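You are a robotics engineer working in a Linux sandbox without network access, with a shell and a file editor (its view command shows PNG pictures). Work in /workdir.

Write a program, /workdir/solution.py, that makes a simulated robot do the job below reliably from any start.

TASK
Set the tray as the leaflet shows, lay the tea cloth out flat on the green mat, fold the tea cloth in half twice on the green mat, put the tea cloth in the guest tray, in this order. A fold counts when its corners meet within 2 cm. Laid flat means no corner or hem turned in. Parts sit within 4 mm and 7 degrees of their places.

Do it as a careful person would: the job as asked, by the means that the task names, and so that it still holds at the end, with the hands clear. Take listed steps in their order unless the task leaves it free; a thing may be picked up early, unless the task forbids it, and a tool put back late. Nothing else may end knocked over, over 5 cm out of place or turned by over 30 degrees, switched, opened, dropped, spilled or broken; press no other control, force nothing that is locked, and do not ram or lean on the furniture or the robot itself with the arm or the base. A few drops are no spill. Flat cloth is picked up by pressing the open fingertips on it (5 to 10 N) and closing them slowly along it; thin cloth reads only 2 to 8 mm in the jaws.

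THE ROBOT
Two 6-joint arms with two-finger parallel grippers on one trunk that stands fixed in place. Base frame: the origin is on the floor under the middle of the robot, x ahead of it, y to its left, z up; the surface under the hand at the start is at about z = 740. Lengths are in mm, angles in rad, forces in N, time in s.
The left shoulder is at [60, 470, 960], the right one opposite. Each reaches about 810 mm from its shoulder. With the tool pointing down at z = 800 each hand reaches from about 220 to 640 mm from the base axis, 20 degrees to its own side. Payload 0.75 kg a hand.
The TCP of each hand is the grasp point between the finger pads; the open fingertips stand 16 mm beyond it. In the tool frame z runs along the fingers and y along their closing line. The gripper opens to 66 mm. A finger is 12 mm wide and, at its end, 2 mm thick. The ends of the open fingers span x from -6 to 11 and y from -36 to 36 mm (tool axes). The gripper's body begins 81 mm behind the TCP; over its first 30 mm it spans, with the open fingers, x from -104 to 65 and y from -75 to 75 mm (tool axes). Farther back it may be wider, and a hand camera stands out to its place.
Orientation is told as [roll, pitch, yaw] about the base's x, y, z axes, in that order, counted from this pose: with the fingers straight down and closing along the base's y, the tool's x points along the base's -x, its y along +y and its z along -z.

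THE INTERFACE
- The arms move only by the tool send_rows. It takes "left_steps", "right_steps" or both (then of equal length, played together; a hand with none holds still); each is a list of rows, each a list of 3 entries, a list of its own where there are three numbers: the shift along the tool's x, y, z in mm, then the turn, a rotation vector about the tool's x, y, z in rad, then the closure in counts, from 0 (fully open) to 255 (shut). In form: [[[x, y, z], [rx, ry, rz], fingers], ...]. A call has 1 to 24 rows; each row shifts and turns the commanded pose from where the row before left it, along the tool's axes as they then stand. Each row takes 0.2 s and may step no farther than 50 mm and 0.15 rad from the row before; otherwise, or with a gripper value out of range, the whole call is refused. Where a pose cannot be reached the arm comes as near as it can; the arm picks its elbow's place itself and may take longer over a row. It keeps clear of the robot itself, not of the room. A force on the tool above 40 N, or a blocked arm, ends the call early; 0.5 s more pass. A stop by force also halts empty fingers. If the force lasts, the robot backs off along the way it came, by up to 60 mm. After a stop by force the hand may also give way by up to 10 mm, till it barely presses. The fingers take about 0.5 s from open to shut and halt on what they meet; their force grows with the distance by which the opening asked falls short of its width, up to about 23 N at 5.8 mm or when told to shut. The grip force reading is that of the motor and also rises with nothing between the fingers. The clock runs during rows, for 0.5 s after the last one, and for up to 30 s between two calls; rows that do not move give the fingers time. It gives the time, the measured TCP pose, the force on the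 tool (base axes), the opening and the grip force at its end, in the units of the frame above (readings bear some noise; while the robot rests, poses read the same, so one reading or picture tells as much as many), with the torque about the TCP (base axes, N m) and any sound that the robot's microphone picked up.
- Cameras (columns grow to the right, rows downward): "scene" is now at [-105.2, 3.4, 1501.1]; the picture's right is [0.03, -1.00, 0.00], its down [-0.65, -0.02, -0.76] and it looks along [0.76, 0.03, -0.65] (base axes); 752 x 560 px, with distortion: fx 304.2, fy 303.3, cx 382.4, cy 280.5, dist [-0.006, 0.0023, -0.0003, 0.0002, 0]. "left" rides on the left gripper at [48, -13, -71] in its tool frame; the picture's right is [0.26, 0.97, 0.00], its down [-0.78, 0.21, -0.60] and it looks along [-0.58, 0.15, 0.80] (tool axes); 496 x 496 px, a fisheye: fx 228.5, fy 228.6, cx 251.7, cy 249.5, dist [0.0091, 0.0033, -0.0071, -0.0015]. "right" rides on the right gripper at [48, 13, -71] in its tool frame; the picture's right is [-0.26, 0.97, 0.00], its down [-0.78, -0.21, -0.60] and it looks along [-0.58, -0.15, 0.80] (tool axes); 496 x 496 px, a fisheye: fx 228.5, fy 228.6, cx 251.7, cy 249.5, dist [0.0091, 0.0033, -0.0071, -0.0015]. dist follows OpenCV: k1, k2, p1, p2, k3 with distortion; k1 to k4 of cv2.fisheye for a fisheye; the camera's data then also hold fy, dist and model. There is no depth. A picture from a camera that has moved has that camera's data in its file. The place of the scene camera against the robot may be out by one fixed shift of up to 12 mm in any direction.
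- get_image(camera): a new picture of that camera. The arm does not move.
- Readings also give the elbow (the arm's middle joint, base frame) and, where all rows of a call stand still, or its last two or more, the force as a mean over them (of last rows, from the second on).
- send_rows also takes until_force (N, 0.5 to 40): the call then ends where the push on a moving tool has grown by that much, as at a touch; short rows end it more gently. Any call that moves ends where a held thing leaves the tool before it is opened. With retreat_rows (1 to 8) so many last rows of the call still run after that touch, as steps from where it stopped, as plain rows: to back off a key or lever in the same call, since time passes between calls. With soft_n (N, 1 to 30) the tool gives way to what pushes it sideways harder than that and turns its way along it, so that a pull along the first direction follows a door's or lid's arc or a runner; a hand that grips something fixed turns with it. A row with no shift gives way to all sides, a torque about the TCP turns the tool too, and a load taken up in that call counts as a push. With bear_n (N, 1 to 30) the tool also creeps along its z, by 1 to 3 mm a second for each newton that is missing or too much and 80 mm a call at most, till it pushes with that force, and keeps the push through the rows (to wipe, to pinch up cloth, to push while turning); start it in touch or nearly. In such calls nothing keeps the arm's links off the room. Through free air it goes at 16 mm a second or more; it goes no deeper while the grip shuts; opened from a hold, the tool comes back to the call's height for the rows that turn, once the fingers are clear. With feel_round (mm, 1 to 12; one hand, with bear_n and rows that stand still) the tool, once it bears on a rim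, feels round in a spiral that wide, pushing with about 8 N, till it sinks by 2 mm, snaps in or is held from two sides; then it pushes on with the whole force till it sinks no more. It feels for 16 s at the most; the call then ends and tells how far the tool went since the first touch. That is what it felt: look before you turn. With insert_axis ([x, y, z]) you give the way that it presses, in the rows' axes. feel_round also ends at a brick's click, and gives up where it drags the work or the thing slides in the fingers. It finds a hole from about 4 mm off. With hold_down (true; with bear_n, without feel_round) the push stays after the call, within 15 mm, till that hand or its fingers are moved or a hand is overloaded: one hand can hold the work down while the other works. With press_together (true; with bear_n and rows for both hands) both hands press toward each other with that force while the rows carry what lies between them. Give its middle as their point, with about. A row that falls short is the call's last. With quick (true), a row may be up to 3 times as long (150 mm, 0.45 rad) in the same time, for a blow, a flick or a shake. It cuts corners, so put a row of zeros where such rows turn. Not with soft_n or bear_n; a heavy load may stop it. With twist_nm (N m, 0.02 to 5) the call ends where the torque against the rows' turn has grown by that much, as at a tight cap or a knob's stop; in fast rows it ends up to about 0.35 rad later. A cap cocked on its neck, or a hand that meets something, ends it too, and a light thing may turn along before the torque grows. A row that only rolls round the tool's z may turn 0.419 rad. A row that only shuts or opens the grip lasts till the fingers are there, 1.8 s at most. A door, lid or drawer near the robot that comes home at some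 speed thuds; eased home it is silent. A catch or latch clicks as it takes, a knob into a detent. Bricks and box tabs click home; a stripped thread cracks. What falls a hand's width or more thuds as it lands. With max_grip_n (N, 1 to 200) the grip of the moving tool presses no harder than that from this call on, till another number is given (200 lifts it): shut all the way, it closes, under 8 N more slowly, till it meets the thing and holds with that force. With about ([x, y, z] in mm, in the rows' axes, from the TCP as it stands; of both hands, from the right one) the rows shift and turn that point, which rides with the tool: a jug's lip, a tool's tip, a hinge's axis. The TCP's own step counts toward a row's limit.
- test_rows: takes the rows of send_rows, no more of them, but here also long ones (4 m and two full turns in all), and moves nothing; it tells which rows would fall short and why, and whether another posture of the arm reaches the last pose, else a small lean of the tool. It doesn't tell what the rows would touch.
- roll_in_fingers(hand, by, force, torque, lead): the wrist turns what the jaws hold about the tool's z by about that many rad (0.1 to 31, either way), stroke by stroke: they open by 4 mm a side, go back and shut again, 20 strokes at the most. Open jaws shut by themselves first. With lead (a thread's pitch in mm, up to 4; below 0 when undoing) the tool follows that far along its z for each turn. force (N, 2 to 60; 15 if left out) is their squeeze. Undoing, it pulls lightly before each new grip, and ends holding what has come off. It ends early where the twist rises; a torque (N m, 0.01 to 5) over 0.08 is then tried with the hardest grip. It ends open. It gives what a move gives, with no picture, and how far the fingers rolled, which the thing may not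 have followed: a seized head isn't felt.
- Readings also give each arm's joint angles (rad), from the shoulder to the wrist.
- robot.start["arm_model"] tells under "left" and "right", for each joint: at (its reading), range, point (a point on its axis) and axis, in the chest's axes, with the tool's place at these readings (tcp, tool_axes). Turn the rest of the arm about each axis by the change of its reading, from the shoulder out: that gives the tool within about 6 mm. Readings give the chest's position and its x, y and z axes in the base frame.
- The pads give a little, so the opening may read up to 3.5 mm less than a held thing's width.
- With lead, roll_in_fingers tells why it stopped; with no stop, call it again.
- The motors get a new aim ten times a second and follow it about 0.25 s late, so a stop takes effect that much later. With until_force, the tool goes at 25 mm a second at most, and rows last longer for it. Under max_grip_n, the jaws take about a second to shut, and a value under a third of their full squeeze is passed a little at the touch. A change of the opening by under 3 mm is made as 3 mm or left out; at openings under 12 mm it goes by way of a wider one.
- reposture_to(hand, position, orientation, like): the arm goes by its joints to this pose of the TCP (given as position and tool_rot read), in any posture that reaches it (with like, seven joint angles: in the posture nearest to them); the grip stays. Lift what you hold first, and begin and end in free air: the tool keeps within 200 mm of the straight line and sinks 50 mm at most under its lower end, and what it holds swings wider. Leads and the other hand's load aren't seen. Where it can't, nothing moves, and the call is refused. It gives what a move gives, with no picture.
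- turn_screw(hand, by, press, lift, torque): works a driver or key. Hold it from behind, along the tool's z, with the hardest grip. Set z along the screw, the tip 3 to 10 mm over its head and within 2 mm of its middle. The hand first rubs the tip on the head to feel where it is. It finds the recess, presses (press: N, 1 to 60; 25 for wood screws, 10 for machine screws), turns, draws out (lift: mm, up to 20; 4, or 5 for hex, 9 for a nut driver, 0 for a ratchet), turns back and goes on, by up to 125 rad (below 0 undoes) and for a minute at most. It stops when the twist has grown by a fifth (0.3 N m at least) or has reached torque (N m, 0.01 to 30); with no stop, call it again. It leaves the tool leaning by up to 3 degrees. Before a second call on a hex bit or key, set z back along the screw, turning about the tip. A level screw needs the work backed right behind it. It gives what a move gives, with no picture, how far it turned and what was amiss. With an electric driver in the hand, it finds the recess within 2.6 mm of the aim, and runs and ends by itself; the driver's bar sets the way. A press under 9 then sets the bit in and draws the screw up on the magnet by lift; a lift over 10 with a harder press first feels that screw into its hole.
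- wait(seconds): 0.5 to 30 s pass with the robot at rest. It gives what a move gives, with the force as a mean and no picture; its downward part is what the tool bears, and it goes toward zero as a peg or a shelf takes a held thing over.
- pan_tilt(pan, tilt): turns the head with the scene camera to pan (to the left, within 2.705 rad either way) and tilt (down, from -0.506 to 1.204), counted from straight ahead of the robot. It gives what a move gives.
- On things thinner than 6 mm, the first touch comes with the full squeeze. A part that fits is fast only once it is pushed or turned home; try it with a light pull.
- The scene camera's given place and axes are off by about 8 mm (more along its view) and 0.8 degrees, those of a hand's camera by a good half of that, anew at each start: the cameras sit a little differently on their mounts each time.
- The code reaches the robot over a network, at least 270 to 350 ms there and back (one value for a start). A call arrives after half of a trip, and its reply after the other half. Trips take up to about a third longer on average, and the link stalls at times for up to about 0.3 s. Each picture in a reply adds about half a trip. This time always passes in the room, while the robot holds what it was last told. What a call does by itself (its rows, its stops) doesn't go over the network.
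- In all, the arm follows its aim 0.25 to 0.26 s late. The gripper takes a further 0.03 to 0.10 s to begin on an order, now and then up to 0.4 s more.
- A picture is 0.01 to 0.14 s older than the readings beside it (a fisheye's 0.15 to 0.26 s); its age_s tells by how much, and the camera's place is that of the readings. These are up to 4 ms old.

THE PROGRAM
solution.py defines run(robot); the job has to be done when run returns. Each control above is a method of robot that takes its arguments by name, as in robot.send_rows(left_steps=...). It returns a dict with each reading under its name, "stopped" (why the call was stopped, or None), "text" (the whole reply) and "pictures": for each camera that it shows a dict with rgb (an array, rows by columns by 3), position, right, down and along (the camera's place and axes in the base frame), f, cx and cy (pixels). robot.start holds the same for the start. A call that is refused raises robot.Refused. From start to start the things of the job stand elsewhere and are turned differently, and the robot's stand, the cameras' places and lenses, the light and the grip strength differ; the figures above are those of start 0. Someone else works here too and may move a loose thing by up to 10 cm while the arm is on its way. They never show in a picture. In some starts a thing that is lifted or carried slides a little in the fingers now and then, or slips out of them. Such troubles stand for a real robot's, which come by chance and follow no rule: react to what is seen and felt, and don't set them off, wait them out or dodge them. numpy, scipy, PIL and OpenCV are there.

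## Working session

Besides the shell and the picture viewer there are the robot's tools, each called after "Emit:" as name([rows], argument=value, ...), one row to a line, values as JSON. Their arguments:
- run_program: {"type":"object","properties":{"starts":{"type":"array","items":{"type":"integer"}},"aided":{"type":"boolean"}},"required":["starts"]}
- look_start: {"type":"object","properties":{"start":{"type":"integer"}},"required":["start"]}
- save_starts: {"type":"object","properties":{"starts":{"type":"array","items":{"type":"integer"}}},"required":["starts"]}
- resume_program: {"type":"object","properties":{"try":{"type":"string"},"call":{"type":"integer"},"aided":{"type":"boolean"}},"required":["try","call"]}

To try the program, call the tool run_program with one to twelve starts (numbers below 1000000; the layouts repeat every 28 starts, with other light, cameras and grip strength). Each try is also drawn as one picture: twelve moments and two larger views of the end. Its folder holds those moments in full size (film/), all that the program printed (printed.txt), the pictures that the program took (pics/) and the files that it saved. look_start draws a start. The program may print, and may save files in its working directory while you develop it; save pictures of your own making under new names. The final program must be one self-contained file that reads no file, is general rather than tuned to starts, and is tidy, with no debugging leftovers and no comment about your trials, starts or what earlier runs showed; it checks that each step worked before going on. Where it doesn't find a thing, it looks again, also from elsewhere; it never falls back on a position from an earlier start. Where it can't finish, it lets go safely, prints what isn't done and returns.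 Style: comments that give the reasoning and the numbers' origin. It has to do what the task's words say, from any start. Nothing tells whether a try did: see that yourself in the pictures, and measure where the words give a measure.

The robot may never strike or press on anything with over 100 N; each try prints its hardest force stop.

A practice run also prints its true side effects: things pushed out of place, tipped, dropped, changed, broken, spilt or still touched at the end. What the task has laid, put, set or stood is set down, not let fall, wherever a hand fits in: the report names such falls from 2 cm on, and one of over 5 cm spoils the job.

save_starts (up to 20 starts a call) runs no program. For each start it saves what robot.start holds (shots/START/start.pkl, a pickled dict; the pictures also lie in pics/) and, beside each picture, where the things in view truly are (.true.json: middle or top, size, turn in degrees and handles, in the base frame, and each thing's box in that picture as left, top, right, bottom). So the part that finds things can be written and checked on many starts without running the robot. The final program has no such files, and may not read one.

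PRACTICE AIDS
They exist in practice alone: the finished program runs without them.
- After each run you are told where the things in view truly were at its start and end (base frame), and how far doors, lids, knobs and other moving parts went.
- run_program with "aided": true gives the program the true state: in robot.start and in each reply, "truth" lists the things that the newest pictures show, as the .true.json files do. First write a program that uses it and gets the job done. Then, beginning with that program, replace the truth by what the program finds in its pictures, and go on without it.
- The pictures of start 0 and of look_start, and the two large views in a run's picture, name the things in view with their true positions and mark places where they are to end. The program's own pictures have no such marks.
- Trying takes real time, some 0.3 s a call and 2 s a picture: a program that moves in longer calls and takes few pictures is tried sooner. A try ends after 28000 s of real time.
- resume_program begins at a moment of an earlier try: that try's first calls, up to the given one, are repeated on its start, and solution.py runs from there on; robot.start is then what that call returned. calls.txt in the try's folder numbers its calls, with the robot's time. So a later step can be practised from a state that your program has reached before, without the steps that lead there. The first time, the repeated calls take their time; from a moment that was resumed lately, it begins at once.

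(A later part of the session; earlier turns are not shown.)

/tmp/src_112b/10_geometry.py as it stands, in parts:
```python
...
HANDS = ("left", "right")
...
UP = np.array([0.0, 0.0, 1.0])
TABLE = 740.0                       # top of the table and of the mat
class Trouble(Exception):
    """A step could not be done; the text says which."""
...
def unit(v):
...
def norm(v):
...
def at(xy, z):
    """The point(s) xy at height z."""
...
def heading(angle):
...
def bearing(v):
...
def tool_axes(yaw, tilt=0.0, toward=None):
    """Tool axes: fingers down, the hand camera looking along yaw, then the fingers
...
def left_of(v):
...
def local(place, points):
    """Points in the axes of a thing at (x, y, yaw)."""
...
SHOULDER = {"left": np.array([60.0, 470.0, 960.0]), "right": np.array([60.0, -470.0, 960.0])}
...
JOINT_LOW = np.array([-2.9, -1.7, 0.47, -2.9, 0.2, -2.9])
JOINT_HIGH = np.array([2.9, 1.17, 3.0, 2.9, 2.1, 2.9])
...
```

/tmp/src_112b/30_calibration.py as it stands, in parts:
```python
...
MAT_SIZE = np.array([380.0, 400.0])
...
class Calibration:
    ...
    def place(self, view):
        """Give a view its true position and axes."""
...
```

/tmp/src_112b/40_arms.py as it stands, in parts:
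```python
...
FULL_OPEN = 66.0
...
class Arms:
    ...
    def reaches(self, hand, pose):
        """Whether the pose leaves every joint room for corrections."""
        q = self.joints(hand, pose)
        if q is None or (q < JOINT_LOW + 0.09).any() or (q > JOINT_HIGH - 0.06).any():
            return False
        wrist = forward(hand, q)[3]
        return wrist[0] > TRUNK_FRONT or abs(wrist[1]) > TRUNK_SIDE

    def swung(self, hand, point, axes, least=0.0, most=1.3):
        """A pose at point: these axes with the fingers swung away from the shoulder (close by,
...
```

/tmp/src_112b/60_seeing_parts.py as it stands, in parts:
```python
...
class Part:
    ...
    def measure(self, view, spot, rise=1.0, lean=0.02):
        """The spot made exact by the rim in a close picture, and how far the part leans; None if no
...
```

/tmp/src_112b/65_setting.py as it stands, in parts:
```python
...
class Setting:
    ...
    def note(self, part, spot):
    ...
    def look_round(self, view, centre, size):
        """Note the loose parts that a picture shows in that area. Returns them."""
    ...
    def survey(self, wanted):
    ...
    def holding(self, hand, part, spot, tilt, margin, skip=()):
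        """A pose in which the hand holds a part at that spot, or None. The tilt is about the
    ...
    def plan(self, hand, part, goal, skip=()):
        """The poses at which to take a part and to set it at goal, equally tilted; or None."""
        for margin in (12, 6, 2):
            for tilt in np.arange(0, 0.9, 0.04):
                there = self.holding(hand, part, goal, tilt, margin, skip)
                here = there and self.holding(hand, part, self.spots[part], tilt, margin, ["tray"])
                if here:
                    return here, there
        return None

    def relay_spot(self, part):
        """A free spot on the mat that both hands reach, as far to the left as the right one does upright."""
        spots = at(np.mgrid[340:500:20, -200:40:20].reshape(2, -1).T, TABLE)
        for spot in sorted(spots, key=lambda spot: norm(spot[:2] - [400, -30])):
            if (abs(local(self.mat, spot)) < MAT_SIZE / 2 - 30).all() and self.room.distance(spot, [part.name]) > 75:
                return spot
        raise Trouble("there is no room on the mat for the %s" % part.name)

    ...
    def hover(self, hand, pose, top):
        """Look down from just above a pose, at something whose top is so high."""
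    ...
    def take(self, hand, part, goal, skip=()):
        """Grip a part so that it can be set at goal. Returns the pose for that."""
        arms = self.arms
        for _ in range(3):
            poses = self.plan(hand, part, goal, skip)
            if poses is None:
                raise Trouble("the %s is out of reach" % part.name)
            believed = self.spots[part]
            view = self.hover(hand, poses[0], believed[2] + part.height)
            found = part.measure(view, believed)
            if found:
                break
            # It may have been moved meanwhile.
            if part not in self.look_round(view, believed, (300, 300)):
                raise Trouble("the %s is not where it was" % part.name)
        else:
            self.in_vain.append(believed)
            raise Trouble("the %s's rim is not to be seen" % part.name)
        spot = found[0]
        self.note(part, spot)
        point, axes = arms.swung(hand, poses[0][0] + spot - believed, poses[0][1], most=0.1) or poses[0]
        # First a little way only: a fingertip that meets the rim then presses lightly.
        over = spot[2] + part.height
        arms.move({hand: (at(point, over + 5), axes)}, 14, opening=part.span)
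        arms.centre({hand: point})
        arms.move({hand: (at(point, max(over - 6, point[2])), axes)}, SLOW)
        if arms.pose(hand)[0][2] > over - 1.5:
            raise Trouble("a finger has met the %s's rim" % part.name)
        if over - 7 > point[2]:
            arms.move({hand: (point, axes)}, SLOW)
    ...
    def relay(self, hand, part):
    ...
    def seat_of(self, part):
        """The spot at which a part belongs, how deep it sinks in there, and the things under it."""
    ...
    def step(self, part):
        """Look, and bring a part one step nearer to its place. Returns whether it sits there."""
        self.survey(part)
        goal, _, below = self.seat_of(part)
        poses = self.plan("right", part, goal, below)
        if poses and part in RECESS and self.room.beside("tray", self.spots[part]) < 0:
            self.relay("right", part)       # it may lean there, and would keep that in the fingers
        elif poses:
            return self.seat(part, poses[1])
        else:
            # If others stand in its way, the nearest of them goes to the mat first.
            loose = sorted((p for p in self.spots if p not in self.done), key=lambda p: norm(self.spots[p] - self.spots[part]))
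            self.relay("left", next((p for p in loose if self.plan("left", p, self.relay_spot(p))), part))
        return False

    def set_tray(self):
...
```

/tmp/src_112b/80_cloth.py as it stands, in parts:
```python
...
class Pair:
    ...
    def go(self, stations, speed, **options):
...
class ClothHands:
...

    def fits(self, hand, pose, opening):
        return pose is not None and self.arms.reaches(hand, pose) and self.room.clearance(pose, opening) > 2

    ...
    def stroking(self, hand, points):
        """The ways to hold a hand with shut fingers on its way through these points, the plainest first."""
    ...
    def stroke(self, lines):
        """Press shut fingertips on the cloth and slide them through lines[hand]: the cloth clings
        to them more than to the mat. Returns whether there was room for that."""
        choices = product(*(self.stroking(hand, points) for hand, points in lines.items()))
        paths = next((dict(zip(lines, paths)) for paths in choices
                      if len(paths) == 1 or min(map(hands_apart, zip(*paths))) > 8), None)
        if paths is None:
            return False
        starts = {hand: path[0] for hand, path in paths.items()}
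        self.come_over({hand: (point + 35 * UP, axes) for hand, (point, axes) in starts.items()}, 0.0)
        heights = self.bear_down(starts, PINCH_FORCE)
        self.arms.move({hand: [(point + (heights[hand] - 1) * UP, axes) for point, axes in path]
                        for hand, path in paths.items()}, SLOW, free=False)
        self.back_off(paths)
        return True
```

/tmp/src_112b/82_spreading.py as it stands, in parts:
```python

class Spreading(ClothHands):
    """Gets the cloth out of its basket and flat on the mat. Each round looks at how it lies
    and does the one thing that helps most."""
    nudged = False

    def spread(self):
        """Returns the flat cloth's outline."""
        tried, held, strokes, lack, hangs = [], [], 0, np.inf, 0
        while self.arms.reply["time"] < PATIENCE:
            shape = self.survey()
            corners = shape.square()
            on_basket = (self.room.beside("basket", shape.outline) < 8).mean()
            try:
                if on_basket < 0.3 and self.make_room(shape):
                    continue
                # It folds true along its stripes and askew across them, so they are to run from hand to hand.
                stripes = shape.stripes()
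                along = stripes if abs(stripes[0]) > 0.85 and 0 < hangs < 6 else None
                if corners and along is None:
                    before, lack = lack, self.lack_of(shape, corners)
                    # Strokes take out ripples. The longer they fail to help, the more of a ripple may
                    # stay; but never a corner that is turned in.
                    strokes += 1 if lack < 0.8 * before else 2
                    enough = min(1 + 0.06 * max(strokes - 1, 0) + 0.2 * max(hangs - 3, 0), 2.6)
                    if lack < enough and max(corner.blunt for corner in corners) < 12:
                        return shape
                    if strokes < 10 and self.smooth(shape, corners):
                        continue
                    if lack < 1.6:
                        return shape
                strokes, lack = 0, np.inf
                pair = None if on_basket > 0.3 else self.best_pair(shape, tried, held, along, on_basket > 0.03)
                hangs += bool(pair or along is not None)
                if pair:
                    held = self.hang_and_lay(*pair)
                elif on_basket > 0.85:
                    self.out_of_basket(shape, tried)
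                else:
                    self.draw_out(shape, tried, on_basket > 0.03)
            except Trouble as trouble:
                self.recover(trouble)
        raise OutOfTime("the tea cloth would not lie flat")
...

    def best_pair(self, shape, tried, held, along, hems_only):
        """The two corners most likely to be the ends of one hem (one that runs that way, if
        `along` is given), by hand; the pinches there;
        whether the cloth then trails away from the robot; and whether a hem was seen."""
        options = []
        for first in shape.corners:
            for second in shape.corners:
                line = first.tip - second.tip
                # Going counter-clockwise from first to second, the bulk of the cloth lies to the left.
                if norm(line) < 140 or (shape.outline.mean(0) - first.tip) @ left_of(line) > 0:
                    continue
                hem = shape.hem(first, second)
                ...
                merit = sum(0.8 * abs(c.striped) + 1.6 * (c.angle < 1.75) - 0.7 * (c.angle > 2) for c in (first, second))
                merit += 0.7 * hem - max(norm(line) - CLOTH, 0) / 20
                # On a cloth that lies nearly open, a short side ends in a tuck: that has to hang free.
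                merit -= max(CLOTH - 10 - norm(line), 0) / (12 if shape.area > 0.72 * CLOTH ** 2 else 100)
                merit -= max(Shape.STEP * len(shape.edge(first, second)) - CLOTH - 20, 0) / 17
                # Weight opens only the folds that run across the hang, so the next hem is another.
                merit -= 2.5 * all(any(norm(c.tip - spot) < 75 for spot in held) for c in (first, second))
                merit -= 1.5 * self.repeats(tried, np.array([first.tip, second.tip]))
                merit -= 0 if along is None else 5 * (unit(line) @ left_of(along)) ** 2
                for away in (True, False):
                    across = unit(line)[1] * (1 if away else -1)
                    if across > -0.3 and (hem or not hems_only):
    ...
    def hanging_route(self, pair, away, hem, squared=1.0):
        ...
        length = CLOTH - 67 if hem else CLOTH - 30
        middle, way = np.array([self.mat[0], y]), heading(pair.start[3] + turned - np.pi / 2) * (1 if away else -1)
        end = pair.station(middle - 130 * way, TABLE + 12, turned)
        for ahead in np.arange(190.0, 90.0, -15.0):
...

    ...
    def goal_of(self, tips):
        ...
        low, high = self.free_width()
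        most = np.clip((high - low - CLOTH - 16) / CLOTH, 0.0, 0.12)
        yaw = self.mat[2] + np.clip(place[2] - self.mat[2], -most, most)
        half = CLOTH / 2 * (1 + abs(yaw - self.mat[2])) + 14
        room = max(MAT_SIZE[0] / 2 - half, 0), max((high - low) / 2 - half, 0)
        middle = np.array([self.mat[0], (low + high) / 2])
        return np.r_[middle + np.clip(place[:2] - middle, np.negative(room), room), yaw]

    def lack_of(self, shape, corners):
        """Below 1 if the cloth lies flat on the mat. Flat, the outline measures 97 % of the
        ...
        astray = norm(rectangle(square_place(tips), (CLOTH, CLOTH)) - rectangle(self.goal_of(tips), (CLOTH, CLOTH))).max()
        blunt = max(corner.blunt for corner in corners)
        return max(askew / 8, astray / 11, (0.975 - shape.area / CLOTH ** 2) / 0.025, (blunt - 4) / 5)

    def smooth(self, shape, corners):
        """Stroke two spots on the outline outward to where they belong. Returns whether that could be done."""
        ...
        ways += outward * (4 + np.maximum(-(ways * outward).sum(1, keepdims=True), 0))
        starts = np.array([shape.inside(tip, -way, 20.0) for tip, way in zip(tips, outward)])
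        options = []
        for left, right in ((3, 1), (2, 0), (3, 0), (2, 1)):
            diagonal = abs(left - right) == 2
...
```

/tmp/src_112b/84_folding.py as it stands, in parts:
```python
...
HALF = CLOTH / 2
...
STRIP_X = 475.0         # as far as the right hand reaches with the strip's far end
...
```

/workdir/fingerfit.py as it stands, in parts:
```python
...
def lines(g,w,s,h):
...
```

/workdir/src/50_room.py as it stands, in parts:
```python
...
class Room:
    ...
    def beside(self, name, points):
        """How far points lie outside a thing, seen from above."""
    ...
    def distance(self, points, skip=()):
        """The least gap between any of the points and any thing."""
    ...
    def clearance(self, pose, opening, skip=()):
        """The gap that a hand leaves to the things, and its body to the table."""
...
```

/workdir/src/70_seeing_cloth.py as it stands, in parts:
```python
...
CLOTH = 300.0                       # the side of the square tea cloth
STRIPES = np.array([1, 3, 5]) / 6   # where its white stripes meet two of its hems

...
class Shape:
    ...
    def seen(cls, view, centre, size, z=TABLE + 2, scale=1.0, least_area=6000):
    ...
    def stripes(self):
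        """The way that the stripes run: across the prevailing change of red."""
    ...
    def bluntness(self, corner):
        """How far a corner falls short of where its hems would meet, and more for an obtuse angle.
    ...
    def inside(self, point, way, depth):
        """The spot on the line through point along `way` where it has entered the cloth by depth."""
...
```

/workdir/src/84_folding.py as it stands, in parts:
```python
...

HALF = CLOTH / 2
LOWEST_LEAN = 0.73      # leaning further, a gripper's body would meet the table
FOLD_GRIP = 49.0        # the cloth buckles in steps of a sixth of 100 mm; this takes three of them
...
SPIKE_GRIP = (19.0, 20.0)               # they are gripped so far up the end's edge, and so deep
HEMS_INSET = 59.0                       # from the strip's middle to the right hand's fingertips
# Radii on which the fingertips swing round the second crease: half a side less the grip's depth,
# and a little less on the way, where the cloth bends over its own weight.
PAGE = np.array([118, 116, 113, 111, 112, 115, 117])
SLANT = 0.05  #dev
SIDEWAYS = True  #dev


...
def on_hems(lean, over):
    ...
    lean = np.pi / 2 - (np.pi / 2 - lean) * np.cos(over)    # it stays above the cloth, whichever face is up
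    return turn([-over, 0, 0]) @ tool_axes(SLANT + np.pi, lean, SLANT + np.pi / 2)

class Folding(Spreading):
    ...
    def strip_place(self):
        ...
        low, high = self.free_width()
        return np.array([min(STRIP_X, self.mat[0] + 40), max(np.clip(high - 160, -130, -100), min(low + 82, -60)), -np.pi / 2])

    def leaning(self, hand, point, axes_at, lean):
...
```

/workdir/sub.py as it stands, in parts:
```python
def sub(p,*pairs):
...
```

```bash
cd /workdir; grep -n "def __init__" -A14 src/40_arms.py | head -30; cat > /tmp/p2.py <<'E'
from sub import *
sub('src/40_arms.py',
 ('''        if q is None or (q < JOINT_LOW + 0.09).any() or (q > JOINT_HIGH - 0.06).any():''',
  '''        if q is None or (q < JOINT_LOW + 0.09 * self.spare).any() or (q > JOINT_HIGH - 0.06 * self.spare).any():'''))
sub('src/65_setting.py',
 ('''            for tilt in np.arange(0, 0.9, 0.04):''','''            for tilt in np.arange(0, 1.0, 0.04):'''),
 ('''        spots = at(np.mgrid[340:500:20, -200:40:20].reshape(2, -1).T, TABLE)
        for spot in sorted(spots, key=lambda spot: norm(spot[:2] - [400, -30])):
            if (abs(local(self.mat, spot)) < MAT_SIZE / 2 - 30).all() and self.room.distance(spot, [part.name]) > 75:
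                return spot
''','''        spots = at(np.mgrid[300:520:20, -160:40:20].reshape(2, -1).T, TABLE)
        for gap, spot in product((75, 55), sorted(spots, key=lambda spot: norm(spot[:2] - [400, -30]))):
            if (abs(local(self.mat, spot)) < MAT_SIZE / 2 - 30).all() and self.room.distance(spot, [part.name]) > gap:
                return spot
'''),
 ('''            poses = self.plan(hand, part, goal, skip)
            if poses is None:
                raise Trouble("the %s is out of reach" % part.name)
            believed = self.spots[part]
            view = self.hover(hand, poses[0], believed[2] + part.height)
            found = part.measure(view, believed)
            if found:
                break
            # It may have been moved meanwhile.
            if part not in self.look_round(view, believed, (300, 300)):
                raise Trouble("the %s is not where it was" % part.name)
        else:
            self.in_vain.append(believed)
            raise Trouble("the %s's rim is not to be seen" % part.name)
        spot = found[0]
        self.note(part, spot)
        point, axes = arms.swung(hand, poses[0][0] + spot - believed, poses[0][1], most=0.1) or poses[0]
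''','''            poses, believed = self.plan(hand, part, goal, skip), self.spots[part]
            # The scene camera may be 12 mm out, so one that seems out of reach gets a close look, too.
            pose = poses[0] if poses else (believed, tool_axes(bearing(believed - SHOULDER[hand]), 0.8))
            if not poses and self.room.clearance((believed + (part.height + 30) * UP, pose[1]), FULL_OPEN) < 5:
                raise Trouble("the %s is out of reach" % part.name)
            view = self.hover(hand, pose, believed[2] + part.height)
            found = part.measure(view, believed)
            if found:
                self.note(part, found[0])
                if poses:
                    break
            # It may have been moved meanwhile.
            elif part not in self.look_round(view, believed, (300, 300)):
                raise Trouble("the %s is not where it was" % part.name)
        else:
            self.in_vain += [] if found else [believed]
            raise Trouble("the %s %s" % (part.name, "is out of reach" if found else "shows no rim"))
        spot = found[0]
        pose = pose[0] + spot - believed, pose[1]
        point, axes = arms.swung(hand, *pose, most=0.1) or pose
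'''),
 ('''        self.survey(part)
        goal, _, below = self.seat_of(part)''','''        self.arms.spare = 1.0
        self.survey(part)
        goal, _, below = self.seat_of(part)'''),
 ('''            # If others stand in its way, the nearest of them goes to the mat first.
            loose = sorted((p for p in self.spots if p not in self.done), key=lambda p: norm(self.spots[p] - self.spots[part]))
            self.relay("left", next((p for p in loose if self.plan("left", p, self.relay_spot(p))), part))
        return False
''','''            self.relay("left", self.first_to_move(part))
        return False

    def first_to_move(self, part):
        """The part itself if the left hand can take it; else the nearest of those that stand in its way.
        For one that has been put very far away, the joints go nearly to their stops."""
        def reachable():
            return any(self.holding("left", part, self.spots[part], tilt, -np.inf) for tilt in np.arange(0, 1.0, 0.04))

        if reachable():
            gaps = {other: norm(spot - self.spots[part]) for other, spot in self.spots.items() if other not in self.done}
            for other in sorted(gaps, key=gaps.get):
                if gaps[other] < 200 and self.plan("left", other, self.relay_spot(other)):
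                    return other
        self.arms.spare = 0.1
        return part
'''))
sub('src/65_setting.py',
 ('''        def reachable():
            return any(self.holding("left", part, self.spots[part], tilt, -np.inf) for tilt in np.arange(0, 1.0, 0.04))

        if reachable():
''','''        if any(self.holding("left", part, self.spots[part], tilt, -np.inf) for tilt in np.arange(0, 1.0, 0.04)):
'''))
sub('src/80_cloth.py',
 ('''    def fits(self, hand, pose, opening):''','''    def free_depth(self, low, high):
        """The stretch of x over which the mat, from y = low to high, is free of the leaflet."""
        xs = self.mat[0] + np.arange(-190.0, 191.0, 2.0)
        free = self.room.beside("leaflet", np.stack(np.meshgrid(xs, np.linspace(low, high, 12)), -1)).min(0) > 0
        return xs[0], xs[np.argmin(np.r_[free, False]) - 1]

    def fits(self, hand, pose, opening):'''))
sub('src/82_spreading.py',
 ('''    nudged = False
''','''    nudged = False      # whether the basket has been moved
    untuckings = 0      # rounds in which a tip was turned in
'''),
 ('''

class Spreading(ClothHands):''','''

TURNED_IN = 19.0        # a corner's bluntness from which its tip counts as turned in


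class Spreading(ClothHands):'''),
 ('''                along = stripes if abs(stripes[0]) > 0.85 and 0 < hangs < 6 else None
                if corners and along is None:
                    before, lack = lack, self.lack_of(shape, corners)
                    # Strokes take out ripples. The longer they fail to help, the more of a ripple may
                    # stay; but never a corner that is turned in.
                    strokes += 1 if lack < 0.8 * before else 2
                    enough = min(1 + 0.06 * max(strokes - 1, 0) + 0.2 * max(hangs - 3, 0), 2.6)
                    if lack < enough and max(corner.blunt for corner in corners) < 12:
                        return shape
                    if strokes < 10 and self.smooth(shape, corners):
                        continue
                    if lack < 1.6:
                        return shape
                strokes, lack = 0, np.inf
                pair = None if on_basket > 0.3 else self.best_pair(shape, tried, held, along, on_basket > 0.03)
                hangs += bool(pair or along is not None)
''','''                crosswise = abs(stripes[0]) > 0.85 and 0 < hangs < 9
                if corners and not crosswise:
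                    before, lack = lack, self.lack_of(shape, corners)
                    # Strokes take out ripples. The longer they fail to help, the more of a ripple may stay.
                    strokes += 1 if lack < 0.8 * before else 2 if lack < 4 else 4
                    if lack < min(1 + 0.05 * max(strokes - 1, 0) + 0.15 * max(hangs - 3, 0), 2.1):
                        return shape
                    if strokes < 14 and self.smooth(shape, corners):
                        continue
                    if lack < 1.6:
                        return shape
                strokes, lack = 0, np.inf
                # The right hand's first corner is also the one by which the cloth left the basket.
                worn = held[1:] if hangs == 1 else []
                along = stripes * (2.2 if crosswise else 1.2 * (shape.area > 0.72 * CLOTH ** 2))
                pair = None if on_basket > 0.3 else self.best_pair(shape, tried, held, worn, along, on_basket > 0.03)
                hangs += bool(pair or crosswise)
'''),
 ('''    def best_pair(self, shape, tried, held, along, hems_only):
        """The two corners most likely to be the ends of one hem (one that runs that way, if
        `along` is given), by hand; the pinches there;
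        whether the cloth then trails away from the robot; and whether a hem was seen."""''',
  '''    def best_pair(self, shape, tried, held, worn, along, hems_only):
        """The two corners most likely to be the ends of one hem, by hand; the pinches there; whether the
        cloth then trails away from the robot; and whether a hem was seen. held: where it was last let go.
        worn: corners that another pinch would crease for good. along: the way that the hem had better
        run, the longer the more so."""'''),
 ('''                merit -= 0 if along is None else 5 * (unit(line) @ left_of(along)) ** 2
''','''                merit -= 1.2 * any(norm(c.tip - spot) < 75 for c in (first, second) for spot in worn)
                merit -= (unit(line) @ left_of(along)) ** 2
'''),
 ('''        middle, way = np.array([self.mat[0], y]), heading(pair.start[3] + turned - np.pi / 2) * (1 if away else -1)
''','''        middle = np.array([np.mean(self.free_depth(y - HALF, y + HALF)), y])
        way = heading(pair.start[3] + turned - np.pi / 2) * (1 if away else -1)
'''),
 ('''        most = np.clip((high - low - CLOTH - 16) / CLOTH, 0.0, 0.12)
''','''        near, far = self.free_depth(low, high)
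        middle, size = np.array([near + far, low + high]) / 2, np.array([far - near, high - low])
        most = np.clip((size.min() - CLOTH - 16) / CLOTH, 0.0, 0.12)
'''),
 ('''        half = CLOTH / 2 * (1 + abs(yaw - self.mat[2])) + 14
        room = max(MAT_SIZE[0] / 2 - half, 0), max((high - low) / 2 - half, 0)
        middle = np.array([self.mat[0], (low + high) / 2])
        return np.r_[middle + np.clip(place[:2] - middle, np.negative(room), room), yaw]
''','''        room = np.maximum(size / 2 - HALF * (1 + abs(yaw - self.mat[2])) - 14, 0)
        return np.r_[middle + np.clip(place[:2] - middle, -room, room), yaw]
'''),
 ('''        blunt = max(corner.blunt for corner in corners)
        return max(askew / 8, astray / 11, (0.975 - shape.area / CLOTH ** 2) / 0.025, (blunt - 4) / 5)
''','''        blunt = min(1 + (max(map(shape.bluntness, corners)) - TURNED_IN) / 3, 3)
        return max(askew / 8, astray / 11, (0.975 - shape.area / CLOTH ** 2) / 0.025, blunt)
'''),
 ('''        starts = np.array([shape.inside(tip, -way, 20.0) for tip, way in zip(tips, outward)])
        options = []
''','''        # Pressed on, a turned-in tip would stay so for good.
        blunt = np.array([shape.bluntness(corner) for corner in corners])
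        starts = np.array([shape.inside(tip, -way, depth) for tip, way, depth in zip(tips, outward, 20 + 16 * (blunt > TURNED_IN))])
        options = []
        if blunt.max() > TURNED_IN and shape.area > 0.9 * CLOTH ** 2:
            options += [(np.inf, strokes) for strokes in self.untucking(blunt.argmax(), starts, outward)]
'''),
 ('''    def smooth(self, shape, corners):''','''    def untucking(self, tucked, starts, outward):
        """Strokes for a turned-in tip. It can't be seen which way it is turned, so two kinds take turns,
        with a round of plain strokes after each."""
        self.untuckings += 1
        opposite = (tucked + 2) % 4
        hands = HANDS if tucked >= 2 else HANDS[::-1]
        if self.untuckings % 4 == 1:        # turned under, it unrolls as the cloth is drawn away from it
            return [{hand: (starts[opposite], 32 * outward[opposite])} for hand in hands[::-1]]
        if self.untuckings % 4 == 3:        # turned over, it is ploughed open while the other hand holds still
            return [dict(zip(hands, ((starts[k], way * outward[k]) for k, way in ((tucked, 52), (opposite, 3)))))]
        return []

    def smooth(self, shape, corners):'''))
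sub('src/80_cloth.py',
 ('''        choices = product(*(self.stroking(hand, points) for hand, points in lines.items()))
''','''        lines = {hand: lines[hand] for hand in HANDS if hand in lines}
        choices = product(*(self.stroking(hand, points) for hand, points in lines.items()))
'''))
sub('src/70_seeing_cloth.py',
 ('''STRIPES = ''','''HALF = CLOTH / 2
STRIPES = '''))
sub('src/84_folding.py',
 ('''HALF = CLOTH / 2
''',''),
 ('''HEMS_INSET = 59.0 ''','''HEMS_INSET = 51.0 '''),
 ('''112, 115, 117])
SLANT = 0.05  #dev
SIDEWAYS = True  #dev
''','''112, 115, 118])
'''),
 ('''tool_axes(SLANT + np.pi, lean, SLANT + np.pi / 2)''','''tool_axes(np.pi + 0.05, lean, np.pi / 2 + 0.05)'''),
 ('''        return np.array([min(STRIP_X, self.mat[0] + 40), max(np.clip(high - 160, -130, -100), min(low + 82, -60)), -np.pi / 2])
''','''        y = max(np.clip(high - 160, -130, -100), min(low + 82, -60))
        far = self.free_depth(y - 120, y + 75)[1]
        leaflet_gap = 8 * (far < self.mat[0] + MAT_SIZE[0] / 2 - 1)
        return np.array([min(STRIP_X, far - leaflet_gap - HALF), y, -np.pi / 2])
'''))
E
PYTHONPATH=. python3 /tmp/p2.py; grep -n "^class Arms" -A22 src/40_arms.py; grep -n "MAT_SIZE =" src/*.py
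```

```text
32:    def __init__(self, robot):
33-        self.robot = robot
34-        self.calibration = Calibration(np.zeros(3), np.zeros(3))
35-        self.q, self.opening, self.force = {}, {}, {}
36-        self._read(robot.start)
37-        self.aim = {hand: self.q[hand] - sag(hand, self.q[hand]) for hand in HANDS}
38-        self.closure = {hand: 0 for hand in HANDS}
39-
40-    def _read(self, reply):
41-        self.reply = reply
42-        for hand in HANDS:
43-            axes = Rotation.from_euler("xyz", reply[hand + "_tool_rot"]).as_matrix() @ tool_axes(0.0)
44-            q = inverse(hand, np.array(reply[hand + "_position"], float), axes)
45-            read = np.array(reply[hand + "_joint angles"])[[0, 1, 3, 4, 5, 6]] * JOINT_SIGN[hand]
46-            self.q[hand] = q if q is not None and abs(q - read).max() < 0.02 else read
29:class Arms:
30-    """Both arms in the calibrated frame. A pose is (fingertips' middle, tool axes)."""
31-
32-    def __init__(self, robot):
33-        self.robot = robot
34-        self.calibration = Calibration(np.zeros(3), np.zeros(3))
35-        self.q, self.opening, self.force = {}, {}, {}
36-        self._read(robot.start)
37-        self.aim = {hand: self.q[hand] - sag(hand, self.q[hand]) for hand in HANDS}
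38-        self.closure = {hand: 0 for hand in HANDS}
39-
40-    def _read(self, reply):
41-        self.reply = reply
42-        for hand in HANDS:
43-            axes = Rotation.from_euler("xyz", reply[hand + "_tool_rot"]).as_matrix() @ tool_axes(0.0)
44-            q = inverse(hand, np.array(reply[hand + "_position"], float), axes)
45-            read = np.array(reply[hand + "_joint angles"])[[0, 1, 3, 4, 5, 6]] * JOINT_SIGN[hand]
46-            self.q[hand] = q if q is not None and abs(q - read).max() < 0.02 else read
47-            self.opening[hand] = reply[hand + "_grip_width"]
48-            self.force[hand] = np.array(reply.get(hand + "_mean force", reply[hand + "_contact_force"]))
49-
50-    def pose(self, hand, q=None):
51-        position, axes = self.calibration.tool(hand, self.q[hand] if q is None else q)
src/30_calibration.py:8:MAT_SIZE = np.array([380.0, 400.0])
```

```bash
cd /workdir; grep -n "spare" src/*.py; sed -n 1,60p src/40_arms.py; cat b.sh; cat dev.py | head -60
```

```text
src/40_arms.py:236:        if q is None or (q < JOINT_LOW + 0.09 * self.spare).any() or (q > JOINT_HIGH - 0.06 * self.spare).any():
src/65_setting.py:306:        self.arms.spare = 1.0
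src/65_setting.py:326:        self.arms.spare = 0.1

# ------------------------------------------------------------------ motion
# A joint comes to rest short of its aim by its friction, and the shoulder and elbow sag.
# Both were read off joint angles against commands and are added to the aim beforehand.

FRICTION = np.array([2.3, 12.5, 7.0, 2.5, 3.0, 2.5]) * 1e-3     # rad
TAKE_UP = np.array([2.0, 2.0, 5.0, 4.0, 4.0, 4.0]) * 1e-3       # travel over which it is added
STIFFNESS = 2.0                         # N per mm that the aim lies below a surface
FULL_OPEN = 66.0
FAST, STEADY, SLOW = 34.0, 20.0, 8.0    # mm a row
TRUNK_FRONT, TRUNK_SIDE = 183.0, 330.0  # the robot keeps its wrists out of this space
TURN_ARM = 300.0                        # a turn of 1 rad counts as so many mm of path


def sag(hand, q):
    elbow, wrist = (norm((p - SHOULDER[hand])[:2]) for p in forward(hand, q)[2:])
    return np.array([0, 2.3e-5 * (elbow + 1.4 * wrist), 2.7e-5 * (wrist - elbow), 0, 0, 0])


def resampled(rows, at_these, given_at):
    return np.stack([np.interp(at_these, given_at, column) for column in rows.T], 1)


def between(a, b, share):
    """The pose that share of the way from pose a to pose b."""
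    return a[0] + share * (b[0] - a[0]), a[1] @ turn(share * turn_of(a[1].T @ b[1]))


class Arms:
    """Both arms in the calibrated frame. A pose is (fingertips' middle, tool axes)."""

    def __init__(self, robot):
        self.robot = robot
        self.calibration = Calibration(np.zeros(3), np.zeros(3))
        self.q, self.opening, self.force = {}, {}, {}
        self._read(robot.start)
        self.aim = {hand: self.q[hand] - sag(hand, self.q[hand]) for hand in HANDS}
        self.closure = {hand: 0 for hand in HANDS}

    def _read(self, reply):
        self.reply = reply
        for hand in HANDS:
            axes = Rotation.from_euler("xyz", reply[hand + "_tool_rot"]).as_matrix() @ tool_axes(0.0)
            q = inverse(hand, np.array(reply[hand + "_position"], float), axes)
            read = np.array(reply[hand + "_joint angles"])[[0, 1, 3, 4, 5, 6]] * JOINT_SIGN[hand]
            self.q[hand] = q if q is not None and abs(q - read).max() < 0.02 else read
            self.opening[hand] = reply[hand + "_grip_width"]
            self.force[hand] = np.array(reply.get(hand + "_mean force", reply[hand + "_contact_force"]))

    def pose(self, hand, q=None):
        position, axes = self.calibration.tool(hand, self.q[hand] if q is None else q)
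        return position + axes @ TIP, axes

    def joints(self, hand, pose):
        return self.calibration.joints(hand, pose[0] - pose[1] @ TIP, pose[1])

    def look(self, camera):
        view = View(camera, self.robot.get_image(camera=camera)["pictures"][camera])
        view.opening = self.opening.get(camera)
        view.image *= self.calibration.gain.get(camera, 1)
#!/bin/bash
# b.sh eNN 'PARAMS' snaps...
e=$1; p=$2; shift 2; cat exp/common2.py exp/$e.py > /tmp/e.py; ./go.sh /tmp/e.py "$p" "$@" 2>&1 | tail -3; python3 -m pyflakes solution.py 2>/dev/null | grep -i undefined
import sys,glob,pickle,numpy as np
def build(mods=None):
    fs=sorted(glob.glob('/workdir/src/*.py'))
    return ''.join(open(f).read() for f in fs if mods is None or int(f.split('/')[-1][:2])<=mods)
def ns(mods=None):
    import types
    m=types.ModuleType('sol'); sys.modules['sol']=m; exec(compile(build(mods),'sol','exec'),m.__dict__); return m
```

```bash
cd /workdir; cat devhead.py; wc -l src/*.py
```

```text
# ---- dev harness
import pickle as _pk, sys as _sys, time as _time, traceback as _tb, base64 as _b64
np.set_printoptions(precision=1,suppress=True,linewidth=220)
LOG=[]; _OUT=[]; T0=_time.time()
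def P(*a):
    _OUT.append('[%d] '%(len(LOG)-1+OFFSET[0])+' '.join(('%.2f'%x if isinstance(x,float) else str(x)) for x in a))
OFFSET=[0]
class Rec:
    def __init__(s,robot): s._r=robot; s.start=robot.start; s.Refused=robot.Refused; LOG.append(('start',None,robot.start))
    def __getattr__(s,n):
        def f(**k):
            r=getattr(s._r,n)(**k); LOG.append((n,k,r))
            if r.get('stopped'): P('STOP',r['stopped'][:110])
            for l in r['text'].split('\n'):
                if 'reach' in l or 'sound' in l or 'short' in l: P('TEXT',l[:160])
            return r
        return f
def truth(name,arms=None):
    for n,k,r in LOG[::-1]:
        for t in r.get('truth') or []:
            if t['name']==name: return t
def tomine(arms,p):
    m=np.array(truth('green mat')['top'],float); p=np.array(p,float)
    return at(world(arms.calibration.value['mat'],p[...,:2]-m[:2]),p[...,2])
SNAP={}
def snap(arms,**extra):
    d={k:v for k,v in arms.__dict__.items() if k not in('robot','reply','calibration')}
    SNAP[len(LOG)-1+OFFSET[0]]=_pk.dumps((d,arms.calibration.value,dict(extra,gain=arms.calibration.gain))); P('SNAP')
def restore(robot,blob):
    d,v,extra=_pk.loads(_b64.b64decode(blob)); a=Arms.__new__(Arms); a.__dict__.update(d); a.robot=robot
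    a.calibration=Calibration(v['mat'],v['tray']); a.calibration.value=v; a.calibration.gain=extra.get('gain',{}); return a,extra
def harness(f):
    def go(robot):
        t=_time.time()
        try: f(Rec(robot))
        except Exception: P(_tb.format_exc())
        finally:
            P('real',_time.time()-t); open('out.txt','w').write('\n'.join(_OUT)+'\n'); _pk.dump(LOG,open('log.pkl','wb')); _pk.dump(SNAP,open('snap.pkl','wb'))
    return go
def cl(A,tag=''):
    A.look('scene'); t=truth('tea cloth'); P('CLOTH',tag,np.array(t['own_corners']).astype(int).tolist(),t['lies_open'],t['top_z'],{k:v for k,v in t.items() if k not in('name','centre','corners','top_z','own_corners','lies_open')}); return tomine(A,t['own_corners'])
def err(A,h,pose,tag=''): p,R=A.pose(h); P(tag,h,'err',p-pose[0],np.degrees(turn_of(R@pose[1].T)),'F',A.force[h],'w',A.opening[h],A.reply[h+'_grasp_force'],A.reply['time'])

def resume(robot):
    "the snapshot whose left joints are those of robot.start"
    st=robot.start
    if 'left_position' not in st: st=robot.wait(seconds=0.5); OFFSET[1:]=[1]
    a=Arms.__new__(Arms); a.q={}; a.opening={}; a.force={}; a._read(st)
    k=min(BLOBS,key=lambda k:abs(np.array(BLOBS[k][1])-a.q['left']).max()); OFFSET[0]=BLOBS[k][0]; P('RESUME',k)
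    A,extra=restore(robot,BLOBS[k][2]); A._read(st); return A,extra
def sides_of(c): c=np.array(c,float)[:,:2]; return norm(c-np.roll(c,-1,0)).round().astype(int).tolist()
def gaps():
    c=np.array(truth('tea cloth')['own_corners'],float); d=[norm(c[i,:2]-c[j,:2]) for i,j in ((0,1),(3,2),(0,3),(1,2),(0,2),(1,3))]
    return np.round(d).astype(int).tolist()
def traced(name):
    def f(self,*a,**k):
        P('>',name,*[x for x in a if isinstance(x,(bool,str,Trouble,np.bool_))],*[{h:c.tip.round().tolist() for h,c in x.items()} for x in a if isinstance(x,dict) and isinstance(list(x.values())[0],Corner)])
        self.last=name; return getattr(Cloth,name)(self,*a,**k)
    return f
class Dev(Cloth):
    last='in'; stop=False
    def survey(J):
        s=Cloth.survey(J); t=truth('tea cloth'); LOG[-1][1]['survey']=J.last[:6]; c=s.square()
        P('SURVEY',J.last,'t',int(J.arms.reply['time']),'area %.2f'%(s.area/9e4),'lack %.1f'%J.lack_of(s,c) if c else 'box %d %d'%tuple(s.size),t['lies_open'],t['top_z'],np.array(t['own_corners']).astype(int).tolist(),gaps()); snap(J.arms,things=J.room.things)
        if _time.time()-T0>LIMIT: raise TimeoutError
        return s
    def bear_down(J,poses,force):
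        r=Cloth.bear_down(J,poses,force); A=J.arms
        if J.last[:6] in('first_','second','into_t','out_of'):
            P('press',*[(h[0],'x %.1f y %.1f z %.1f roll %.1f tilt %.0f F %.0f up %.0f'%(*((A.pose(h)[0]-p)@R)[:2],(A.pose(h)[0]-p)[2],np.degrees(A.pose(h)[1][2,1]),np.degrees(np.arccos(-R[2,2])),A.force[h][2],r[h])) for h,(p,R) in poses.items()])
        return r
    def pinch(J,poses,opening,*a,**k):
        if J.last[:6]=='first_':
            C=tomine(J.arms,truth('tea cloth')['own_corners']); P('aim off',[round(float((C[np.argsort(norm(C-p))[:2]].mean(0)-p)@R[:,1]),1) for p,R in poses.values()])
        r=Cloth.pinch(J,poses,opening,*a,**k); P('pinched',[J.arms.opening[h] for h in poses],truth('tea cloth')['own_corners']); return r
    def packet(J,shape,yaw):
        J.measured=None; r=Cloth.packet(J,shape,yaw); b=J.compartment(); P('packet',r,J.measured,'in tray',local(b,shape.outline).min(0),local(b,shape.outline).max(0))
        if CLOSE and J.last in('second_fold','into_tray'):
            A=J.arms; C=tomine(A,truth('tea cloth')['own_corners']).mean(0); d=unit(C[:2]-shape.place[:2]); z=C[2]
            for off,up,yw,tilt in ((-25*d,62,bearing(d),0.),(15*d,50,bearing(-d),.1),(30*heading(bearing(d)-.78),45,bearing(-d)-.78,.3)):
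                pose=A.swung('right',at(C[:2]+off,z+up),tool_axes(yw,tilt))
                if J.fits('right',pose,66.) and J.room.clearance(pose,66.)>8:
                    try: J.come_over({'right':pose},66.); A.grip(['right'],[66.]); A.look('right'); LOG[-1][1]['survey']='close'; A.shift(['right'],lambda a:[at([0,0],880-A.pose('right')[0][2])],FAST)
                    except Trouble as t: P('close',t)
            A.park()
        if r is None and STOP: raise TimeoutError
        return r
    def make_room(J,shape):
        w=J.free_width(); r=Cloth.make_room(J,shape)
        if r: P('> make_room',w,J.room.things['basket'][0]); J.last='room'
        return r
    def note(J,tag):
        if tag in('lifted','raised','under','tab'): return
        st(J.arms,tag)
        if tag in PICS:
            for h in HANDS: J.arms.look(h); LOG[-1][1]['survey']=tag
    def see_foot(J,goal):
        r=Cloth.see_foot(J,goal); LOG[-1][1]['survey']='foot'; J.arms.look('right'); LOG[-1][1]['survey']='foot'; J.arms.look('scene'); C=tomine(J.arms,truth('tea cloth')['own_corners']); P('foot goal',goal,'seen',r,'%.2f'%r[2],'true',C.round().astype(int).tolist(),gaps()[:4]); return r
    def see_spike(J,place,near,axes):
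        r=Cloth.see_spike(J,place,near,axes); C=tomine(J.arms,truth('tea cloth')['own_corners']); C=C[np.argsort(C[:,0])[:2]]
        P('spike seen',r,'true-seen',*(C-r)); return r
    def stroke(J,lines):
        last=J.last; J.last='stroke'; r=Cloth.stroke(J,lines)
        if r: P('> stroke',{h:(np.round(p[0]).tolist(),np.round(p[-1]-p[0]).tolist()) for h,p in lines.items()})
        return r
for n in ('recover','out_of_basket','draw_out','hang_and_lay','first_fold','second_fold','into_tray','slide_packet'): setattr(Dev,n,traced(n))
def job(A,extra={}):
    room=Room(); room.things.update({k:(p,2*(s+r) if OLD else s,t,r) for k,(p,s,t,r) in extra.get('things',{}).items()}); return Dev(Setting(A,room))
OLD=False; CLOSE=(); STOP=True; PICS=('under','shut')
print=P
def st(A,tag,pics=False):
    A.look('scene'); LOG[-1][1]['survey']=tag; t=truth('tea cloth'); c=tomine(A,t['own_corners']); ps=[A.pose(h)[0] for h in HANDS]
    P(tag,'tips',np.round(ps).astype(int).tolist(),'w',[A.opening[h] for h in HANDS],'C',c.round().astype(int).tolist(),gaps()[:4],t['top_z'])
    if pics: A.look('left'); A.look('right')
    return c
   159 src/10_geometry.py
   163 src/20_pictures.py
   197 src/30_calibration.py
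   336 src/40_arms.py
   126 src/50_room.py
   127 src/60_seeing_parts.py
   344 src/65_setting.py
   153 src/70_seeing_cloth.py
   280 src/80_cloth.py
   312 src/82_spreading.py
   260 src/84_folding.py
   118 src/86_cloth.py
    22 src/90_run.py
  2597 total
```

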